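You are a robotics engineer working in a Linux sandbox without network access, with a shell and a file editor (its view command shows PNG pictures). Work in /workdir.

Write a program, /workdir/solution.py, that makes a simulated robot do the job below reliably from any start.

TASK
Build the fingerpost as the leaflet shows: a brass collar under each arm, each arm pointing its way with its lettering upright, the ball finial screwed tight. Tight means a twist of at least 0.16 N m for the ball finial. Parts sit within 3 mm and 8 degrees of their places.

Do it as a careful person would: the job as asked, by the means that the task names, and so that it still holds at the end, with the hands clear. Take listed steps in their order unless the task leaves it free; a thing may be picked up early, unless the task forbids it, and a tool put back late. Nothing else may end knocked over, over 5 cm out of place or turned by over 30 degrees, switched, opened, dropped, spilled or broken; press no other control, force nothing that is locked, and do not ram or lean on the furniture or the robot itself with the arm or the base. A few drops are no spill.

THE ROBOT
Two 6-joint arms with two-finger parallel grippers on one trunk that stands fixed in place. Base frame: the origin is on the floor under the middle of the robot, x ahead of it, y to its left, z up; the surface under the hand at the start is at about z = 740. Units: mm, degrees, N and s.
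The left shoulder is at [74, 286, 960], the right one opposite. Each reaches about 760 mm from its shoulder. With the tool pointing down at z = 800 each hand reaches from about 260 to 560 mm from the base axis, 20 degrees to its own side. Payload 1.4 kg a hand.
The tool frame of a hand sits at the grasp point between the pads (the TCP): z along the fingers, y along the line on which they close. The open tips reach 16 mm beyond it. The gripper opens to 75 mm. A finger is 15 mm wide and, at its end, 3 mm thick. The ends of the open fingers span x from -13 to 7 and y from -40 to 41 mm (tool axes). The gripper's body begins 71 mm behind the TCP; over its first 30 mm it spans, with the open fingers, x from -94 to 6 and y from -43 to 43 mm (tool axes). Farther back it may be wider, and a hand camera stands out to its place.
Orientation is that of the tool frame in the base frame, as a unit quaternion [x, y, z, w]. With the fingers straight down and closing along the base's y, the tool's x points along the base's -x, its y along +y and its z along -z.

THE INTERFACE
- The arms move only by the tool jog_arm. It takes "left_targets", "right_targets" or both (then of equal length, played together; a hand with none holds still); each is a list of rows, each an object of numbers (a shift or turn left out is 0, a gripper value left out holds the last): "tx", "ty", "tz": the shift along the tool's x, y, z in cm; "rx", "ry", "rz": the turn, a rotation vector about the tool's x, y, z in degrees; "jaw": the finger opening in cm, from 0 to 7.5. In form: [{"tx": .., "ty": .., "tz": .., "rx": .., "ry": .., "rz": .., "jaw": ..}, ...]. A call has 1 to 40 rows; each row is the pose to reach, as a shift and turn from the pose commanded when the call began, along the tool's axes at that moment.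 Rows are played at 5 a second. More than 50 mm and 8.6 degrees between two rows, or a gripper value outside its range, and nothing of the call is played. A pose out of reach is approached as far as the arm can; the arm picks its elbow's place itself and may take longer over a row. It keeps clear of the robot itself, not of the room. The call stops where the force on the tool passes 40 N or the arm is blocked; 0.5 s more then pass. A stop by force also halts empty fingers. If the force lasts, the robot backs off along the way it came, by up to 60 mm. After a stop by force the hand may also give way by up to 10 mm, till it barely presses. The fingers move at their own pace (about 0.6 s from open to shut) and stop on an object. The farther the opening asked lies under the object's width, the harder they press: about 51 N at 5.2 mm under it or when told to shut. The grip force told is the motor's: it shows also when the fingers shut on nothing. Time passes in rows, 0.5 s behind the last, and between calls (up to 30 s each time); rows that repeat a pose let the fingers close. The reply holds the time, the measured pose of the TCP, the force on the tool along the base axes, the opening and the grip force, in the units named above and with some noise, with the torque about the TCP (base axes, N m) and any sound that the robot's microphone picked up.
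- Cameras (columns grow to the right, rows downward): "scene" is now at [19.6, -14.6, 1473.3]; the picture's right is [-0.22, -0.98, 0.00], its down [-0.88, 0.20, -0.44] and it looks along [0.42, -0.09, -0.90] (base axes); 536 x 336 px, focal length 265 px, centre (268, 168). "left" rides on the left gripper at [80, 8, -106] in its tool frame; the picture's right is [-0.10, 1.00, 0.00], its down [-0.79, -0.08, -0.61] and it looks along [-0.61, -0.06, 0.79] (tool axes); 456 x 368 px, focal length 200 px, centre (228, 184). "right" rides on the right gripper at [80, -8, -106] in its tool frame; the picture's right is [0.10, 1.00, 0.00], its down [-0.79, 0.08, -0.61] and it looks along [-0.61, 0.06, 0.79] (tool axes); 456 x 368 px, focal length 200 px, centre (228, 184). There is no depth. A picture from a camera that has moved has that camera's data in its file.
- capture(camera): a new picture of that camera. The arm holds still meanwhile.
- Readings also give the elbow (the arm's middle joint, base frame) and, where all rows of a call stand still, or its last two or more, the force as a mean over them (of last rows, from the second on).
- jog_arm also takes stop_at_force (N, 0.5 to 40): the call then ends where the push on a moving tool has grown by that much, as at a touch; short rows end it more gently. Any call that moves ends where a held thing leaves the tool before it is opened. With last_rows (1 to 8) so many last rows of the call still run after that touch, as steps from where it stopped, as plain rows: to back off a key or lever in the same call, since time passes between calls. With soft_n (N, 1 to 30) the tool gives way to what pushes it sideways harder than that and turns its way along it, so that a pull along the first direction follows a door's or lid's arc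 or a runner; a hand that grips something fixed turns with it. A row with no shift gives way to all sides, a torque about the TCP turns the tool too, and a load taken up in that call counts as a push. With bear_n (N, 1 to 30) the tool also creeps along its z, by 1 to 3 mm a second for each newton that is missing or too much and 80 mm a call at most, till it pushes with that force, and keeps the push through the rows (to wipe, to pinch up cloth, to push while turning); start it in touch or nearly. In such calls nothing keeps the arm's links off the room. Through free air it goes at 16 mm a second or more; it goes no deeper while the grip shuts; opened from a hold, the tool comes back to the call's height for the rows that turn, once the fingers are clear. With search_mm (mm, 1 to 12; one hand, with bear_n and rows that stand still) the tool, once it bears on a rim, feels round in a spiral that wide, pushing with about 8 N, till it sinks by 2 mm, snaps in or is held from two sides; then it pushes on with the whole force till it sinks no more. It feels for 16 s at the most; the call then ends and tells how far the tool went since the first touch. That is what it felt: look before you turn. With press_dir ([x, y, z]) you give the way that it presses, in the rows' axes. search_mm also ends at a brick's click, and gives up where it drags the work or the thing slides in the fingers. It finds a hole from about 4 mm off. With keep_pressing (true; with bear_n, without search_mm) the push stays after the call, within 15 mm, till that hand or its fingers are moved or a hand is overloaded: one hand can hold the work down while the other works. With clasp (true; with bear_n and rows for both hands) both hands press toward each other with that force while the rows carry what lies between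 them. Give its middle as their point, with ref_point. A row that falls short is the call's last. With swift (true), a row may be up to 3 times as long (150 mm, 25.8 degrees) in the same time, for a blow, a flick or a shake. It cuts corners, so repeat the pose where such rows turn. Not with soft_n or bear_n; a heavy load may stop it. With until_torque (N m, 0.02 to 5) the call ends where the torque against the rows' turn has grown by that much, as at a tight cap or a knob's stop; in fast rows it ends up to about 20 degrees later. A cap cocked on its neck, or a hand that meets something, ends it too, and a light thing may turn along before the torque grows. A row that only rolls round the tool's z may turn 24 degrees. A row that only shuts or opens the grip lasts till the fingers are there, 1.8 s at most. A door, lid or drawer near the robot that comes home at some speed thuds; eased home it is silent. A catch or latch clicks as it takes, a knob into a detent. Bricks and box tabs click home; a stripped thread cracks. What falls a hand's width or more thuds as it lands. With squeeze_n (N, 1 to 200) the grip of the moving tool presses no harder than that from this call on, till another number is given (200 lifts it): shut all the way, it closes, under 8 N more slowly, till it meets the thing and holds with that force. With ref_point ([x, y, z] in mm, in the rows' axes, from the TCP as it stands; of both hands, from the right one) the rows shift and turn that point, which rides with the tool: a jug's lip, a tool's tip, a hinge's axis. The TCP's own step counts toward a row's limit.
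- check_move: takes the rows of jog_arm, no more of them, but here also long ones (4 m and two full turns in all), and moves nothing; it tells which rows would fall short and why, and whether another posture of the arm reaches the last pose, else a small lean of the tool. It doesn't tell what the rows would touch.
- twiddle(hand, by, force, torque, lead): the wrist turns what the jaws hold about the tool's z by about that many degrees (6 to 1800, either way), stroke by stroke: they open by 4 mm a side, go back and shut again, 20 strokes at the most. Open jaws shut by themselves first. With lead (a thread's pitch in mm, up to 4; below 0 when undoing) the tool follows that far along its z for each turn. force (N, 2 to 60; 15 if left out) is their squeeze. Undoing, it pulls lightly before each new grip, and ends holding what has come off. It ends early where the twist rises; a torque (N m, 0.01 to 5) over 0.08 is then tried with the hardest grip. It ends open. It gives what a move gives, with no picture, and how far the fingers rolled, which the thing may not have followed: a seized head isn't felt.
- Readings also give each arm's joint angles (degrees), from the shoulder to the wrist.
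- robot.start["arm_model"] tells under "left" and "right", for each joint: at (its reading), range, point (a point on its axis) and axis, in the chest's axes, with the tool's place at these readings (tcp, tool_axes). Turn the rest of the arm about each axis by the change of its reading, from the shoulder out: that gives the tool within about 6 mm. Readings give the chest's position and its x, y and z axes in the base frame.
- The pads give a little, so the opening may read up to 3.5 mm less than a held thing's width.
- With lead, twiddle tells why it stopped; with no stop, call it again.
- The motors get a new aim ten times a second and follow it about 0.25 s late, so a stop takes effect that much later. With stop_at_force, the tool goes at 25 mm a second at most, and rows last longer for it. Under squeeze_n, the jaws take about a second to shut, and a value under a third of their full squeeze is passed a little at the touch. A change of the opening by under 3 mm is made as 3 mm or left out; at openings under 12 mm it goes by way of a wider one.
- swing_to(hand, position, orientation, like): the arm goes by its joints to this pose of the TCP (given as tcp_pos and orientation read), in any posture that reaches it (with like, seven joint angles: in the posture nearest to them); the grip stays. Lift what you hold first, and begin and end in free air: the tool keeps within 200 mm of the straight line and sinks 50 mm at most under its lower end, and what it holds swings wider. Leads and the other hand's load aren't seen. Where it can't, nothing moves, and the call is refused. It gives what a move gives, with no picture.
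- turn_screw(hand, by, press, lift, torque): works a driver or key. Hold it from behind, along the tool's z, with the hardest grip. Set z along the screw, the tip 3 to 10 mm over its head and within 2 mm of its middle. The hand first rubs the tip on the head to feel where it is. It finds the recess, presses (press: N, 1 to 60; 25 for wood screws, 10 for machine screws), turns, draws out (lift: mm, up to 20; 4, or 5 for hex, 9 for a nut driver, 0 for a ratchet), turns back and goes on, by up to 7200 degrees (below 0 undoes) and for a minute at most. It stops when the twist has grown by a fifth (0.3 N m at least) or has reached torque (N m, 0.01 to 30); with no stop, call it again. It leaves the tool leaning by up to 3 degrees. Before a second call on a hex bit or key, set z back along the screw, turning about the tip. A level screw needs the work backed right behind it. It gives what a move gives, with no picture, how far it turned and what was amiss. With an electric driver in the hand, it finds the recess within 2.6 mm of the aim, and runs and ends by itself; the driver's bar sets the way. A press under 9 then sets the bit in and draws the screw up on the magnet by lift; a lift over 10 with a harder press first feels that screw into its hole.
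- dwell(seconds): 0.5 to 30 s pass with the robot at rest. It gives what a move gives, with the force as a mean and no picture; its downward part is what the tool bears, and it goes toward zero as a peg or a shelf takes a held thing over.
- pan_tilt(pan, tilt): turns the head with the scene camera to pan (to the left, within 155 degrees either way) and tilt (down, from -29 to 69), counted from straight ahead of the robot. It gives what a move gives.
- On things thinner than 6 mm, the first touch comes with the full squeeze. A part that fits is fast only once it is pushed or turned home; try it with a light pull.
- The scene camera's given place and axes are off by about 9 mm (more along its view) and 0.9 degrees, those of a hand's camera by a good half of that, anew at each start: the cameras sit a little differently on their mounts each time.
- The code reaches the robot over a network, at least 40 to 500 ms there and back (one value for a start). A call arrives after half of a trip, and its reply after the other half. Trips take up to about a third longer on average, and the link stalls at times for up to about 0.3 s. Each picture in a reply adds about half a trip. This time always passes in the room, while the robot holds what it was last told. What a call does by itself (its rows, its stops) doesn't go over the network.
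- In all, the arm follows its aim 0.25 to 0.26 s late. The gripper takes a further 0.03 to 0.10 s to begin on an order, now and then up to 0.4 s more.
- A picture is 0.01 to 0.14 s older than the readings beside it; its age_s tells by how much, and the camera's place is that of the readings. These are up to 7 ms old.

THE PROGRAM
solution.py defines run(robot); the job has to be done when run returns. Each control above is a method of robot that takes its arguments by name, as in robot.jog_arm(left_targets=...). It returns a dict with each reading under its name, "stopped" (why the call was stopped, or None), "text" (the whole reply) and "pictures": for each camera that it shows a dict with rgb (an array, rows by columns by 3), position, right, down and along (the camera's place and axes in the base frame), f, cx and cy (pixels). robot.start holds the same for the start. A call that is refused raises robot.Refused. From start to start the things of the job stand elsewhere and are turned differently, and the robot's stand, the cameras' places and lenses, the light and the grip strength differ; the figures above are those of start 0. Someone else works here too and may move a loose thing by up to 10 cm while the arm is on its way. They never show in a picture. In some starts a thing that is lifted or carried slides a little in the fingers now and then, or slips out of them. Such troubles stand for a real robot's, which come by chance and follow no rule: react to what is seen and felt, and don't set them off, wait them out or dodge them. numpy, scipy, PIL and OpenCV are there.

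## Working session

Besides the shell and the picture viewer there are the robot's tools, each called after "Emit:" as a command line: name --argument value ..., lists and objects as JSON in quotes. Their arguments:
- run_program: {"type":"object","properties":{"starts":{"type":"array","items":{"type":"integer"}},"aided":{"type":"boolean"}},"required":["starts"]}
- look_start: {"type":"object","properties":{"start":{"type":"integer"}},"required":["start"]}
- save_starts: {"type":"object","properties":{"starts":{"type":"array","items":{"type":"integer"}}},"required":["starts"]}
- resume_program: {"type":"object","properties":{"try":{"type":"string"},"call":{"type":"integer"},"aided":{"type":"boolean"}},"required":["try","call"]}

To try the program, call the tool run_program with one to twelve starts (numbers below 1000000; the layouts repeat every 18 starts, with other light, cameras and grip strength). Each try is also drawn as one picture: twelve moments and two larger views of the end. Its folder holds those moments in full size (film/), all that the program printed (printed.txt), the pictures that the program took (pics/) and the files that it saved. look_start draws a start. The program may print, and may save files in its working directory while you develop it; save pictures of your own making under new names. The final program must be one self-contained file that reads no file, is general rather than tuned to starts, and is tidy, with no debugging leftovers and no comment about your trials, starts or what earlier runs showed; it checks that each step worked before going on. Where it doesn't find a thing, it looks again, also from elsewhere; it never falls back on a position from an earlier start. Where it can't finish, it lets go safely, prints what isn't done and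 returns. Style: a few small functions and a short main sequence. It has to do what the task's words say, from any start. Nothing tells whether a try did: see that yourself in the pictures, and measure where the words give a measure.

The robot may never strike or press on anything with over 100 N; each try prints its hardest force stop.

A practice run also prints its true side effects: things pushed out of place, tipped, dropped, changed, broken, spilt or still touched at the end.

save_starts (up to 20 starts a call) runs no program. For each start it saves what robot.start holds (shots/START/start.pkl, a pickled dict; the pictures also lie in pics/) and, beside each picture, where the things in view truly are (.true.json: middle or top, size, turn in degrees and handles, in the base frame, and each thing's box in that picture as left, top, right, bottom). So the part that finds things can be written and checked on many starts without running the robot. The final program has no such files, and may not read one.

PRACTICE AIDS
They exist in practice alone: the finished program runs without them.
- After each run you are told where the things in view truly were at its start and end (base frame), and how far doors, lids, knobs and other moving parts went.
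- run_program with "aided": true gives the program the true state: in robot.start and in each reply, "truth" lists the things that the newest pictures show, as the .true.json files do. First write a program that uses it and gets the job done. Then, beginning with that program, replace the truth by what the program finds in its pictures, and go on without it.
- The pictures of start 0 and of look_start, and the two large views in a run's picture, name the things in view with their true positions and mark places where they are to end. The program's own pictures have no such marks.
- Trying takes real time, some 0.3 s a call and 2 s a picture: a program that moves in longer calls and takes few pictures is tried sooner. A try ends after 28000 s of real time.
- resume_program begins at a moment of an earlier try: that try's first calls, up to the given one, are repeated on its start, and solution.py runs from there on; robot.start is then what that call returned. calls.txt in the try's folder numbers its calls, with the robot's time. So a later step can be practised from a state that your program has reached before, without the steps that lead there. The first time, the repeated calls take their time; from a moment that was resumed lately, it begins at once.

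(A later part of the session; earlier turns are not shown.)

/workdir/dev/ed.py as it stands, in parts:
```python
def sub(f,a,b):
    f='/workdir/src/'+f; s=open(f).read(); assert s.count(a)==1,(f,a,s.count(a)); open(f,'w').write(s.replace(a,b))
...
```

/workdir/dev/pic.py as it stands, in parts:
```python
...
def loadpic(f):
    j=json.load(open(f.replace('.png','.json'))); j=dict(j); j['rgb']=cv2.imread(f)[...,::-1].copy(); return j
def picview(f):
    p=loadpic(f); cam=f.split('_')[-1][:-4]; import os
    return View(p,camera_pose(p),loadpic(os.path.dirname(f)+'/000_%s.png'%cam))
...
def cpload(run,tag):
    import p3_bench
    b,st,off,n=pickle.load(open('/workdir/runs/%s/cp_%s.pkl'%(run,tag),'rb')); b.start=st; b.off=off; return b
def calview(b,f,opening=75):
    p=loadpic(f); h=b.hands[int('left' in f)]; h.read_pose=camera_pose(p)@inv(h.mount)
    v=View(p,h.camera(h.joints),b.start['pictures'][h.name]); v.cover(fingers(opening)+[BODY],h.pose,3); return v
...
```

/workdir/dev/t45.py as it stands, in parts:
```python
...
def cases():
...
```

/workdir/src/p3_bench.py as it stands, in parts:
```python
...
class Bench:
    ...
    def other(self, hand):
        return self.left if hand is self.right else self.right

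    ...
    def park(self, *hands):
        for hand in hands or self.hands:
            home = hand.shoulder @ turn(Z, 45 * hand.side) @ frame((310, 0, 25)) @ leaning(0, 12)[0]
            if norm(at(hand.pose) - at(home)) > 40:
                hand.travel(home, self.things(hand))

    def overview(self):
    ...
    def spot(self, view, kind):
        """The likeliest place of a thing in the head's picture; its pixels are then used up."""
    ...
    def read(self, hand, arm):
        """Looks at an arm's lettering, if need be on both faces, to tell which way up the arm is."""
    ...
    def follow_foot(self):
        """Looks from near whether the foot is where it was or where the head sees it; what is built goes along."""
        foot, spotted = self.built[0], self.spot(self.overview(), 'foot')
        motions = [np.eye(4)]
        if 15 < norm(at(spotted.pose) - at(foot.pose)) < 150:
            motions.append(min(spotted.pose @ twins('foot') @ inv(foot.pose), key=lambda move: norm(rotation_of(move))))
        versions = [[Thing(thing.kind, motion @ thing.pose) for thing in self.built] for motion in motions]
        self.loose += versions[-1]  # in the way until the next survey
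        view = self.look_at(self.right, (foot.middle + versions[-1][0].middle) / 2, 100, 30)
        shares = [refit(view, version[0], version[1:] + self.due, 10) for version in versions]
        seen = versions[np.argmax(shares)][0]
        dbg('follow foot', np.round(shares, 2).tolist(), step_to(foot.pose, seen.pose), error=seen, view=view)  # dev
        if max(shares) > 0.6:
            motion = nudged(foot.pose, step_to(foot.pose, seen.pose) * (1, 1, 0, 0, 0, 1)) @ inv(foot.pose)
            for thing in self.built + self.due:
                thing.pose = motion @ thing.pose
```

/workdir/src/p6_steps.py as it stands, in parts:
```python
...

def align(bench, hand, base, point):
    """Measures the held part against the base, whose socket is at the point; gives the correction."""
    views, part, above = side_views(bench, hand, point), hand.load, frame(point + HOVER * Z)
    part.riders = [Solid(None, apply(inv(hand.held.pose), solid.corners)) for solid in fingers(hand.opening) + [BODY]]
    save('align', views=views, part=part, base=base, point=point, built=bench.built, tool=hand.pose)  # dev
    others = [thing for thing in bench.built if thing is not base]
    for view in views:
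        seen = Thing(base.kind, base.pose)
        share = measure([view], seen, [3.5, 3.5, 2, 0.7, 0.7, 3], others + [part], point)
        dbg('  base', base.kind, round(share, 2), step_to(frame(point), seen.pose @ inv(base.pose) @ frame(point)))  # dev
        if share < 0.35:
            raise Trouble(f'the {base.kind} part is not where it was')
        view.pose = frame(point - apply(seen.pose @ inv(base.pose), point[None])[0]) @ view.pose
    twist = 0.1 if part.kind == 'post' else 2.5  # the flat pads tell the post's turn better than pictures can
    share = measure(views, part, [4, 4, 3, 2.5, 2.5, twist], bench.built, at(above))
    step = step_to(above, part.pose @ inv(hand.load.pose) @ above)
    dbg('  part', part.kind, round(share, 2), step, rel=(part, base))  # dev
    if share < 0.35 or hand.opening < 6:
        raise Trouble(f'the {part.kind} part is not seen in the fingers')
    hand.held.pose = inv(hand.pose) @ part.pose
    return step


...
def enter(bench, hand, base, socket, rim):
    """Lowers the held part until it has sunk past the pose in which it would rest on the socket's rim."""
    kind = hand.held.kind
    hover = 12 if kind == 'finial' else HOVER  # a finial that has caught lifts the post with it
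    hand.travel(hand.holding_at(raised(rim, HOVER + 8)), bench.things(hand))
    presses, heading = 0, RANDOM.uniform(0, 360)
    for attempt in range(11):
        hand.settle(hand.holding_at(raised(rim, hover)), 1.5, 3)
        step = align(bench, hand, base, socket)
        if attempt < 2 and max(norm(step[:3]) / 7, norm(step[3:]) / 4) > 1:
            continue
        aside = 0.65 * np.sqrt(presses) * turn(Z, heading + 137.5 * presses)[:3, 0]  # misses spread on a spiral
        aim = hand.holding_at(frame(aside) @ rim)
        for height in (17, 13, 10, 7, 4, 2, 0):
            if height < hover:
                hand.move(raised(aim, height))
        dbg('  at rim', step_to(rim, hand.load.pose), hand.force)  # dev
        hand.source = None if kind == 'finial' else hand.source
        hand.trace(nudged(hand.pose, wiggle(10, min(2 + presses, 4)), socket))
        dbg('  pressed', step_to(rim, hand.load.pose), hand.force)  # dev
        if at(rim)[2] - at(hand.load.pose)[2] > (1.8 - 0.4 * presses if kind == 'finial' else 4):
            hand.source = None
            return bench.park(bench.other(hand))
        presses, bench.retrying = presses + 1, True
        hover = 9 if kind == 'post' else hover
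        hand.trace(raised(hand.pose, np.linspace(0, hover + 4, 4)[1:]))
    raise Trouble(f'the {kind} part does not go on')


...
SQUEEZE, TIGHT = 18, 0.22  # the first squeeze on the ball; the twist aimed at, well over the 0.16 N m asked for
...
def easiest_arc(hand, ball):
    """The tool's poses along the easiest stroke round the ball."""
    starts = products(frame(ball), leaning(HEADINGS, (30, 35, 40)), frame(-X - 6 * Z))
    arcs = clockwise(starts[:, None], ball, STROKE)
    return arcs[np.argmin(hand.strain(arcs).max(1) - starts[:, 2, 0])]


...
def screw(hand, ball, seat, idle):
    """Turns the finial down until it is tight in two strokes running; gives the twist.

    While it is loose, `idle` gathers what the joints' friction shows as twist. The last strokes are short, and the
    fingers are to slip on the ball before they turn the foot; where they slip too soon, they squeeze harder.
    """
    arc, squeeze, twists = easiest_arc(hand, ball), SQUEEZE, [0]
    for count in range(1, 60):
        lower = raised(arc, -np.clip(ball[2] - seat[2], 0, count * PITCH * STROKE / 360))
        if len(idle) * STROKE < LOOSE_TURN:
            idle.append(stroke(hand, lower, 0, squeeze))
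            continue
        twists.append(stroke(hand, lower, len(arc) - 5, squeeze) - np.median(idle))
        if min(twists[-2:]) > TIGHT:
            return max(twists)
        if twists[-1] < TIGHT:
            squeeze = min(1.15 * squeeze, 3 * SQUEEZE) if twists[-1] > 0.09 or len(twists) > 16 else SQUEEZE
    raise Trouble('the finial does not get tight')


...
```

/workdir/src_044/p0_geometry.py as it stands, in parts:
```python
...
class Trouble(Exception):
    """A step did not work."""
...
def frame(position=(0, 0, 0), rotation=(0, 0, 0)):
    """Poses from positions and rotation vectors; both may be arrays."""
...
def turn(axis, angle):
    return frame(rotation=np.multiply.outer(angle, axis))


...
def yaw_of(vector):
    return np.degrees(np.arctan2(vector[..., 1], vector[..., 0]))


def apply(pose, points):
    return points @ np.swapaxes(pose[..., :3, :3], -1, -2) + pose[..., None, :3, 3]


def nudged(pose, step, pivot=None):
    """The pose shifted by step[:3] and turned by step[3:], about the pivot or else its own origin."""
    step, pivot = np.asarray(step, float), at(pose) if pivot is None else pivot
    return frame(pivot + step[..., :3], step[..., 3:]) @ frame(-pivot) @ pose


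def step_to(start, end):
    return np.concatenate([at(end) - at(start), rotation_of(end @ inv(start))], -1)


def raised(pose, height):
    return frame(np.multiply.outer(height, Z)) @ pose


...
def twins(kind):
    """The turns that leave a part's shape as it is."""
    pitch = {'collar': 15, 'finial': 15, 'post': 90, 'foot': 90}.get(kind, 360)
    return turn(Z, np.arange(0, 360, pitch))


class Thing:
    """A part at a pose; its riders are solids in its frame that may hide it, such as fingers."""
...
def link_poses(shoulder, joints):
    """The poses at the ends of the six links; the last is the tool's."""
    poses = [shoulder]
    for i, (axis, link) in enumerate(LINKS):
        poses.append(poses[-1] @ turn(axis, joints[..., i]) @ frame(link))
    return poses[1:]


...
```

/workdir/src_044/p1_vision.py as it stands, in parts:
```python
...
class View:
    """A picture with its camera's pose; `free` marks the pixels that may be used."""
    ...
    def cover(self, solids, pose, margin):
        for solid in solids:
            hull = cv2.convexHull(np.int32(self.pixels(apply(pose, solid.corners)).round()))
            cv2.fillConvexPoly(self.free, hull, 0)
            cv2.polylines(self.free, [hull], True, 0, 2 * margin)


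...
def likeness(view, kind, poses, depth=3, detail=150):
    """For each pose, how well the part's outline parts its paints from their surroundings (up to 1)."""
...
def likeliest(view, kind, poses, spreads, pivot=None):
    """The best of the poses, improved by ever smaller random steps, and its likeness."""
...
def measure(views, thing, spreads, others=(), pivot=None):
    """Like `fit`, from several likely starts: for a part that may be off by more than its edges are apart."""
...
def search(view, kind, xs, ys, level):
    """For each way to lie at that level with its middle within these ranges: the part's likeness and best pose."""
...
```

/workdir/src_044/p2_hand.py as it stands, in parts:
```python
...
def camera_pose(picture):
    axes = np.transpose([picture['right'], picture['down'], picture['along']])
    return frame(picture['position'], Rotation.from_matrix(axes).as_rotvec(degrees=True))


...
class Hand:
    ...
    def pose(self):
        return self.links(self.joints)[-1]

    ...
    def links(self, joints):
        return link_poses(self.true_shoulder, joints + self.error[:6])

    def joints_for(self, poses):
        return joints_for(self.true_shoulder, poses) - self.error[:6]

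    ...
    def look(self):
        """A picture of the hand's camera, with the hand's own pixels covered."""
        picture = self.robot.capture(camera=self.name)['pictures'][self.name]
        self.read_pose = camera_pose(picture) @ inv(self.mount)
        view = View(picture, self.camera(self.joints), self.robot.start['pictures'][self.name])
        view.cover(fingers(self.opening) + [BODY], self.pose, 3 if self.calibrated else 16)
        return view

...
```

```bash
cd /workdir/dev; python - <<'E'
from ed import *
f='../src/p3_bench.py'; s=open(f).read()
a=s.index("        foot, spotted = self.built[0], self.spot(self.overview(), 'foot')"); z=s.index("        versions = [[")
s=s[:a]+'''        foot, overview = self.built[0], self.overview()
        whole = overview.free.copy()
        poses, overview.free = self.spot(overview, 'foot').pose @ twins('foot'), whole
        spotted, motions = poses[likeness(overview, 'foot', poses).argmax()], [np.eye(4)]
        if norm(step_to(foot.pose, spotted)) > 15 and norm(at(spotted) - at(foot.pose)) < 150:
            motions.append(spotted @ inv(foot.pose))
'''+s[z:]
open(f,'w').write(s)
sub('p3_bench.py',"""        seen = versions[np.argmax(shares)][0]
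""","""        looks = likeness(view, 'foot', np.array([version[0].pose for version in versions]))
        seen = versions[np.argmax(shares + looks - 0.1 * np.arange(len(versions)))][0]
""")
sub('p6_steps.py',"""            hand.source = None
            return bench.park(bench.other(hand))
""","""            if kind == 'post':  # it sinks just as well beside a foot that has been moved
                correct_view(bench, bench.other(hand).look(), base, hand.load, socket, 0.55)
            hand.source = None
            return bench.park(bench.other(hand))
""")
sub('p6_steps.py',"""    others = [thing for thing in bench.built if thing is not base]
    for view in views:
        seen = Thing(base.kind, base.pose)
        share = measure([view], seen, [3.5, 3.5, 2, 0.7, 0.7, 3], others + [part], point)
        dbg('  base', base.kind, round(share, 2), step_to(frame(point), seen.pose @ inv(base.pose) @ frame(point)))  # dev
        if share < 0.35:
            raise Trouble(f'the {base.kind} part is not where it was')
        view.pose = frame(point - apply(seen.pose @ inv(base.pose), point[None])[0]) @ view.pose
""","""    for view in views:
        view.pose = frame(point - find_socket(bench, view, base, part, point)) @ view.pose
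""")
sub('p6_steps.py',"""def align(bench, hand, base, point):
""","""def find_socket(bench, view, base, part, point):
    \"\"\"Where a picture shows the base's socket, which should be at the point; the part may hide some of it.\"\"\"
    seen, others = Thing(base.kind, base.pose), [thing for thing in bench.built if thing is not base]
    share = measure([view], seen, [3.5, 3.5, 2, 0.7, 0.7, 3], others + [part], point)
    dbg('  base', base.kind, round(share, 2), step_to(frame(point), seen.pose @ inv(base.pose) @ frame(point)))  # dev
    if share < (0.5 if base.kind == 'foot' else 0.35):
        raise Trouble(f'the {base.kind} part is not where it was')
    return apply(seen.pose @ inv(base.pose), point[None])[0]


def align(bench, hand, base, point):
""")
sub('p6_steps.py',"correct_view(bench, bench.other(hand).look(), base, hand.load, socket, 0.55)","find_socket(bench, bench.other(hand).look(), base, hand.load, socket)")
E
sed -n '/def follow_foot/,$p' ../src/p3_bench.py; ls ../runs/045_start145/pics | tail -n 12
cat > t46.py <<'E'
from t34 import *
from p7_main import *
builtins.dbg=lambda *a,**k:print(*a) if 'base' in a[0] else 0
# foot moved or not, in the watcher's picture
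R='/workdir/runs/044_start145/pics/'; Q=sorted(glob.glob('/workdir/runs/045_start145/pics/*_left.png'))[-1]
foot=Thing('foot',frame((385,-2,740),-93*Z)); v=picview(R+'150_left.png')
g=nudged(foot.pose, RANDOM.normal(0, 1, (3000, 6)) * [20, 20, 8, 0, 0, 4])
foot.pose=likeliest(v,'foot',g,np.array([5,5,5,1.5,1.5,2]))[1]; print(fit([v],foot,[10,10,10,5,5,5],reaches=(6,4,3,2,2)),at(foot.pose))
class BB: built=[foot]
pt=at(foot.pose@frame(44*Z)); part=Thing('post',foot.pose@frame((44+220-8)*Z))
w=picview(R+'150_left.png'); w.rgb=picview(R+'150_left.png').rgb
p=loadpic(Q); w=View(p,camera_pose(p),loadpic(R+'000_left.png'))
for view in (v,w,w,w):
    try: find_socket(BB,view,foot,part,pt)
    except Trouble as e: print(e)
# s144 after the turn
R='/workdir/runs/044_start144/pics/'
v=picview(R+'803_scene.png'); whole=v.free.copy(); pose=search(v,'foot',(200,900),(-620,620),TABLE)[0][1]; P=pose@twins('foot')
print(at(pose),yaw_of(P[:,:3,0]).round(),likeness(v,'foot',P).round(2))
print('arms',sum(likeness(v,c,raised(P,BOSS+TIER*i+25)@turn(Z,w)) for i,(c,w) in enumerate(ARMS.items())).round(2))
E
export OMP_NUM_THREADS=1; python t46.py
```

```text
    def follow_foot(self):
        """Looks from near whether the foot is where it was or where the head sees it; what is built goes along."""
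        foot, overview = self.built[0], self.overview()
        whole = overview.free.copy()
        poses, overview.free = self.spot(overview, 'foot').pose @ twins('foot'), whole
        spotted, motions = poses[likeness(overview, 'foot', poses).argmax()], [np.eye(4)]
        if norm(step_to(foot.pose, spotted)) > 15 and norm(at(spotted) - at(foot.pose)) < 150:
            motions.append(spotted @ inv(foot.pose))
        versions = [[Thing(thing.kind, motion @ thing.pose) for thing in self.built] for motion in motions]
        self.loose += versions[-1]  # in the way until the next survey
        view = self.look_at(self.right, (foot.middle + versions[-1][0].middle) / 2, 100, 30)
        shares = [refit(view, version[0], version[1:] + self.due, 10) for version in versions]
        looks = likeness(view, 'foot', np.array([version[0].pose for version in versions]))
        seen = versions[np.argmax(shares + looks - 0.1 * np.arange(len(versions)))][0]
        dbg('follow foot', np.round(shares, 2).tolist(), step_to(foot.pose, seen.pose), error=seen, view=view)  # dev
        if max(shares) > 0.6:
            motion = nudged(foot.pose, step_to(foot.pose, seen.pose) * (1, 1, 0, 0, 0, 1)) @ inv(foot.pose)
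            for thing in self.built + self.due:
                thing.pose = motion @ thing.pose
161_scene.json
161_scene.png
162_left.json
162_left.png
163_right.json
163_right.png
0.6233766233766234 [356.4   0.2 742.7]
  base foot 0.81 [ 0.9 -1.2 -1.2  0.4 -0.3  1.1]
  base foot 0.31 [-4.2 -3.3 -0.4  0.3 -0.1 -0.2]
the foot part is not where it was
  base foot 0.32 [-4.1 -3.2 -0.4  0.2 -0.  -0.1]
the foot part is not where it was
  base foot 0.31 [-4.1 -3.3 -0.4  0.3 -0.1 -0.2]
the foot part is not where it was
[351.9  26.7 740. ] [ -59.   31.  121. -149.] [0.3 0.  0.1 0. ]
arms [-0.7  0.1  0.1  0. ]
```

```bash
cd /workdir/dev; python - <<'E'
from ed import *
f='../src/p3_bench.py'; s=open(f).read()
a=s.index("        seen = versions[np.argmax(shares + looks")
s=s[:a]+'''        best = np.argmax(shares + looks - 0.1 * np.arange(len(versions)))
        dbg('follow foot', np.round(shares, 2).tolist(), step_to(foot.pose, versions[best][0].pose), error=versions[best][0], view=view)  # dev
        if shares[best] < 0.5:
            raise Trouble('the foot is not seen standing')
        motion = nudged(foot.pose, step_to(foot.pose, versions[best][0].pose) * (1, 1, 0, 0, 0, 1)) @ inv(foot.pose)
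        for thing in self.built + self.due:
            thing.pose = motion @ thing.pose
'''
open(f,'w').write(s)
E
cat > t47.py <<'E'
from t45 import *
import p6_steps
class Fake:
    class Refused(Exception): pass
    def __init__(s,h,ball,contact,rng): s.h,s.ball,s.turned,s.contact,s.rng,s.sq,s.op,s.calls,s.dev,s.rowsn=h,ball,0,contact,rng,0,54,0,0,0; s.log=[]
    def jog_arm(s,right_targets,squeeze_n=None):
        h=s.h; s.calls+=1; p0=h.read_pose; prev=p0; s.rowsn+=len(right_targets); assert len(right_targets)<=40
        for r in right_targets:
            if 'jaw' in r: s.op=max(r['jaw']*10,30.5); s.sq=squeeze_n if r['jaw']==0 else 0; continue
            p=p0@frame(10*np.array([r['tx'],r['ty'],r['tz']]),[r['rx'],r['ry'],r['rz']]); st=step_to(prev,p); assert norm(st[:3])<50 and norm(st[3:])<8.6
            if s.sq: s.turned-=st[5]
            prev=p; s.dev=max(s.dev,norm((at(h.links(joints_for(h.shoulder,p))[-1]@frame(X+6*Z))-s.ball)[:2]))
        m=0.065+(0.04 if s.turned<s.contact else 0.0115*s.sq)*bool(s.sq)+s.rng.normal(0,0.03 if s.turned<s.contact else 0.045)
        if s.sq and len(right_targets)>1: s.log.append('%d:%d'%(s.sq,100*m))
        return {'right_tcp_pos':at(prev),'right_orientation':Rotation.from_matrix(prev[:3,:3]).as_quat(),'right_gripper_width':s.op,'right_moment':[0,0,m],'right_contact_force':[0,0,0],'stopped':None,'text':''}
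b=cpload('043_start118',2); h=b.right; seat=at(raised(b.built[0].pose,POST_TOP+26.5)); rng=np.random.default_rng(1)
for rep in range(8):
    ball=seat+6*Z; h.read_pose=link_poses(h.shoulder,h.joints_for(easiest_arc(h,ball)[-1 if rep%2 else 0]))[-1]; h.release=54
    h.robot=F=Fake(h,ball,rng.uniform(2000,2205),rng); idle=[]
    if rep==7: idle=[0.1]*19; F.contact=0
    t=screw(h,ball,seat,idle); print('%.2f'%t,F.calls,F.rowsn,'dev %.1f'%F.dev,'over %d'%(F.turned-F.contact),*F.log[(19 if rep<7 else 0):])
# follow_foot on saved pictures, with a stale model
import p3_bench
for k,(run,n,b,f,g) in enumerate(cases()):
    true=b.built[0].pose.copy(); o=[]
    def ov():
        v=picview(f); v.pose=frame(b.head_error)@v.pose; v.cover(SHAPES['leaflet'],b.fixed[0].pose,2); return v
    b.overview=ov; b.look_at=lambda *a:calview(b,g)
    for stale in ((0,0,0),(30,-20,65),(0,0,25)):
        M=nudged(true,(*stale[:2],0,0,0,stale[2]))@inv(b.built[0].pose)
        for t in b.built: t.pose=M@t.pose
        try: b.follow_foot(); o.append(step_to(true,b.built[0].pose)[[0,1,5]].round())
        except Trouble as e: o.append(str(e))
    print(run,n,*o,flush=True)
E
export OMP_NUM_THREADS=1; time python t47.py
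```

```text
0.35 108 1245 dev 0.1 over 128 18:12 18:13 18:11 18:26 20:29 23:30 27:43 27:45
0.32 112 1292 dev 0.1 over 210 18:11 18:14 18:27 20:39 20:30 23:32 23:31 27:37 27:41
0.24 104 1226 dev 0.1 over 146 18:9 18:14 18:25 20:28 23:26 27:33 27:33
0.26 108 1273 dev 0.1 over 178 18:11 18:12 18:31 20:30 23:36 23:31 27:35 27:34
0.23 108 1245 dev 0.1 over 115 18:12 18:13 18:17 18:6 18:24 20:32 23:33 23:33
0.36 108 1273 dev 0.1 over 196 18:11 18:26 20:28 23:32 27:40 27:31 31:47 31:40
0.22 108 1245 dev 0.1 over 64 18:7 18:12 18:8 18:14 18:6 18:24 20:30 20:30
0.32 24 114 dev 0.1 over 179 18:34 18:31 20:22 23:24 27:41 27:42
041_start112 274 [-0.  4.  0.] the foot is not seen standing the foot is not seen standing
041_start113 128 [-0.  2. -0.] [-0.  2. -0.] [-0.  2. -0.]
041_start116 265 [ 3.  1. -0.] [ 3.  1. -0.] [ 3.  1. -0.]
041_start116 620 [-1.  3.  0.] [-1.  3.  0.] [-1.  3.  0.]
041_start118 130 [1. 1. 0.] [1. 1. 0.] [1. 1. 0.]
041_start118 278 [ 1. -1. -0.] [ 1. -1. -0.] [ 1. -1. -0.]
041_start118 414 [-2.  1.  1.] [-2.  2.  1.] [-2.  2.  1.]
041_start120 364 [-0.  5.  0.] [-0.  5.  0.] [-0.  5.  0.]
041_start120 537 [ 2. -1. -1.] [ 2. -1. -1.] [ 2. -1. -1.]
041_start121 541 [ 1.  1. -0.] [1. 1. 0.] [1. 1. 0.]
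041_start122 573 [ 1.  1. -0.] [ 1.  1. -0.] [ 1.  1. -0.]
041_start123 744 [0. 0. 0.] [ 0. -0.  0.] [ 0. -0.  0.]
043_start118 414 [ 2.  1. -0.] [ 2.  1. -0.] [ 2.  1. -0.]
043_start125 352 [4. 0. 0.] [4. 0. 0.] [4. 0. 0.]
043_start125 777 [-3.  2.  0.] [-3.  3.  0.] [-3.  3.  0.]
043_start138 747 [-0.  1. -2.] [ 1.  2. -4.] [ 1.  2. -3.]
real	0m35.934s
user	0m34.545s
sys	0m1.352s
```

```bash
cd /workdir/dev; python - <<'E'
from ed import *
sub('p6_steps.py',"""        if min(twists[-2:]) > TIGHT:
            return max(twists)
""","""        if min(twists[-2:]) > 0.16 and np.mean(twists[-2:]) > TIGHT:
            return np.mean(twists[-2:])
""")
E
cd /workdir; export OMP_NUM_THREADS=1; python dev/build.py; python dev/unused.py; awk 'length>120' dev/final.py; grep -n "dbg\|# dev\|save(" dev/final.py; diff dev/final.py dev/final_044.py; (cd dev; timeout 20 python t47.py 2>&1 | head -8); cp dev/final.py solution.py; cp dev/final.py dev/final_046.py; python -c "import solution; print('ok')"
```

```text
unused def run
792c792
<         self.head_error, self.retrying, self.idle_twists = np.zeros(3), False, []
---
>         self.head_error, self.retrying = np.zeros(3), False
996,1001c996,999
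<         foot, overview = self.built[0], self.overview()
<         whole = overview.free.copy()
<         poses, overview.free = self.spot(overview, 'foot').pose @ twins('foot'), whole
<         spotted, motions = poses[likeness(overview, 'foot', poses).argmax()], [np.eye(4)]
<         if norm(step_to(foot.pose, spotted)) > 15 and norm(at(spotted) - at(foot.pose)) < 150:
<             motions.append(spotted @ inv(foot.pose))
---
>         foot, spotted = self.built[0], self.spot(self.overview(), 'foot')
>         motions = [np.eye(4)]
>         if 15 < norm(at(spotted.pose) - at(foot.pose)) < 150:
>             motions.append(min(spotted.pose @ twins('foot') @ inv(foot.pose), key=lambda move: norm(rotation_of(move))))
1006,1012c1004,1008
<         looks = likeness(view, 'foot', np.array([version[0].pose for version in versions]))
<         best = np.argmax(shares + looks - 0.1 * np.arange(len(versions)))
<         if shares[best] < 0.5:
<             raise Trouble('the foot is not seen standing')
<         motion = nudged(foot.pose, step_to(foot.pose, versions[best][0].pose) * (1, 1, 0, 0, 0, 1)) @ inv(foot.pose)
<         for thing in self.built + self.due:
<             thing.pose = motion @ thing.pose
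---
>         seen = versions[np.argmax(shares)][0]
>         if max(shares) > 0.6:
>             motion = nudged(foot.pose, step_to(foot.pose, seen.pose) * (1, 1, 0, 0, 0, 1)) @ inv(foot.pose)
>             for thing in self.built + self.due:
>                 thing.pose = motion @ thing.pose
1370,1378d1365
< def find_socket(bench, view, base, part, point):
<     """Where a picture shows the base's socket, which should be at the point; the part may hide some of it."""
<     seen, others = Thing(base.kind, base.pose), [thing for thing in bench.built if thing is not base]
<     share = measure([view], seen, [3.5, 3.5, 2, 0.7, 0.7, 3], others + [part], point)
<     if share < (0.5 if base.kind == 'foot' else 0.35):
<         raise Trouble(f'the {base.kind} part is not where it was')
<     return apply(seen.pose @ inv(base.pose), point[None])[0]
< 
< 
1382a1370
>     others = [thing for thing in bench.built if thing is not base]
1384c1372,1376
<         view.pose = frame(point - find_socket(bench, view, base, part, point)) @ view.pose
---
>         seen = Thing(base.kind, base.pose)
>         share = measure([view], seen, [3.5, 3.5, 2, 0.7, 0.7, 3], others + [part], point)
>         if share < 0.35:
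>             raise Trouble(f'the {base.kind} part is not where it was')
>         view.pose = frame(point - apply(seen.pose @ inv(base.pose), point[None])[0]) @ view.pose
1420,1421d1411
<             if kind == 'post':  # it sinks just as well beside a foot that has been moved
<                 find_socket(bench, bench.other(hand).look(), base, hand.load, socket)
1457d1446
< LOOSE_TURN = 5.5 * 360  # the finial meets the top arm after about six turns
1472,1473c1461,1462
< def stroke(hand, arc, start, squeeze):
<     """Goes along the arc to the start with open fingers, grips, and turns to its end; gives the twist there."""
---
> def stroke(hand, arc, squeeze):
>     """Goes back to the arc's start with open fingers, grips and turns; gives the twist at its end."""
1475,1481c1464,1470
<     here = np.argmin(norm(step_to(hand.pose, arc)[:, 3:], axis=1))
<     hand.trace(arc[np.linspace(here, start, abs(here - start) + 1).round().astype(int)])
<     hand.settle(arc[start], 1.5, 3)
<     hand.jaw(0, squeeze)
<     if hand.opening < 24:
<         raise Trouble('the finial is not on the stud')
<     hand.trace(arc[start + 1:])
---
>     hand.trace(arc[np.argmin(norm(step_to(hand.pose, arc)[:, 3:], axis=1))::-1])
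>     hand.settle(arc[0], 1.5, 3)
>     if squeeze:
>         hand.jaw(0, squeeze)
>         if hand.opening < 24:
>             raise Trouble('the finial is not on the stud')
>     hand.trace(arc[1:])
1485,1486c1474,1475
< def screw(hand, ball, seat, idle):
<     """Turns the finial down until it is tight in two strokes running; gives the twist.
---
> def screw(hand, ball, seat):
>     """Turns the finial down until it is tight in two strokes running.
1488,1489c1477
<     While it is loose, `idle` gathers what the joints' friction shows as twist. The last strokes are short, and the
<     fingers are to slip on the ball before they turn the foot; where they slip too soon, they squeeze harder.
---
>     The fingers slip on the ball before they can turn the foot; where they slip too soon, they squeeze harder.
1492,1501c1480,1490
<     for count in range(1, 60):
<         lower = raised(arc, -np.clip(ball[2] - seat[2], 0, count * PITCH * STROKE / 360))
<         if len(idle) * STROKE < LOOSE_TURN:
<             idle.append(stroke(hand, lower, 0, squeeze))
<             continue
<         twists.append(stroke(hand, lower, len(arc) - 5, squeeze) - np.median(idle))
<         if min(twists[-2:]) > 0.16 and np.mean(twists[-2:]) > TIGHT:
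<             return np.mean(twists[-2:])
<         if twists[-1] < TIGHT:
<             squeeze = min(1.15 * squeeze, 3 * SQUEEZE) if twists[-1] > 0.09 or len(twists) > 16 else SQUEEZE
---
>     idle = [stroke(hand, arc, 0)]  # what the joints' friction shows as twist
>     for count in range(1, 41):
>         sunk = np.clip(ball[2] - seat[2], 0, count * PITCH * STROKE / 360)
>         felt = stroke(hand, raised(arc, -sunk), squeeze)
>         twists.append(felt - np.median(idle))
>         if min(twists[-2:]) > TIGHT:
>             return
>         if twists[-1] < 0.09:
>             idle.append(felt)
>         if twists[-1] < TIGHT and (twists[-1] > 0.09 or count > 25):
>             squeeze *= 1.15
1525c1514
<     places = frame(ideal + grid(range(0, 41, 10), range(-120, 121, 10), [0]))
---
>     places = frame(ideal + grid(range(0, 41, 10), range(-80, 81, 10), [0]))
1527,1528c1516
<     merits = np.minimum(room, 15) - norm(at(places) - ideal, axis=1) / 3 - 100 * (room < -12)
<     goals = places[merits.argmax()] @ twins('foot')
---
>     goals = places[np.argmax(np.minimum(room, 15) - norm(at(places) - ideal, axis=1) / 3)] @ twins('foot')
1561,1563c1549,1550
<         hand.held, bench.idle_twists = None, []
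<     twist = screw(hand, ball, at(finial.pose), bench.idle_twists)
<     print(f'The finial is tightened with {twist:.2f} N m.')
---
>         hand.held = None
>     screw(hand, ball, at(finial.pose))
0.27 104 1226 dev 0.1 over 98 18:12 18:13 18:11 18:26 20:29 23:30 27:43
0.24 96 1216 dev 0.1 over 31 18:7 18:11 18:2 18:27 20:39
0.23 108 1245 dev 0.1 over 109 18:9 18:11 18:7 18:10 18:35 18:25 20:36 20:28
0.24 104 1254 dev 0.1 over 83 18:12 18:5 18:12 18:16 18:28 20:33 20:35
0.23 96 1188 dev 0.1 over 57 18:12 18:6 18:6 18:29 20:37
0.26 108 1273 dev 0.1 over 136 18:6 18:14 18:12 18:35 18:24 20:23 23:37 23:37
0.22 104 1226 dev 0.1 over 94 18:0 18:8 18:7 18:24 20:30 23:32 23:31
0.24 20 95 dev 0.1 over 149 18:27 20:32 20:22 23:29 27:38
ok
```

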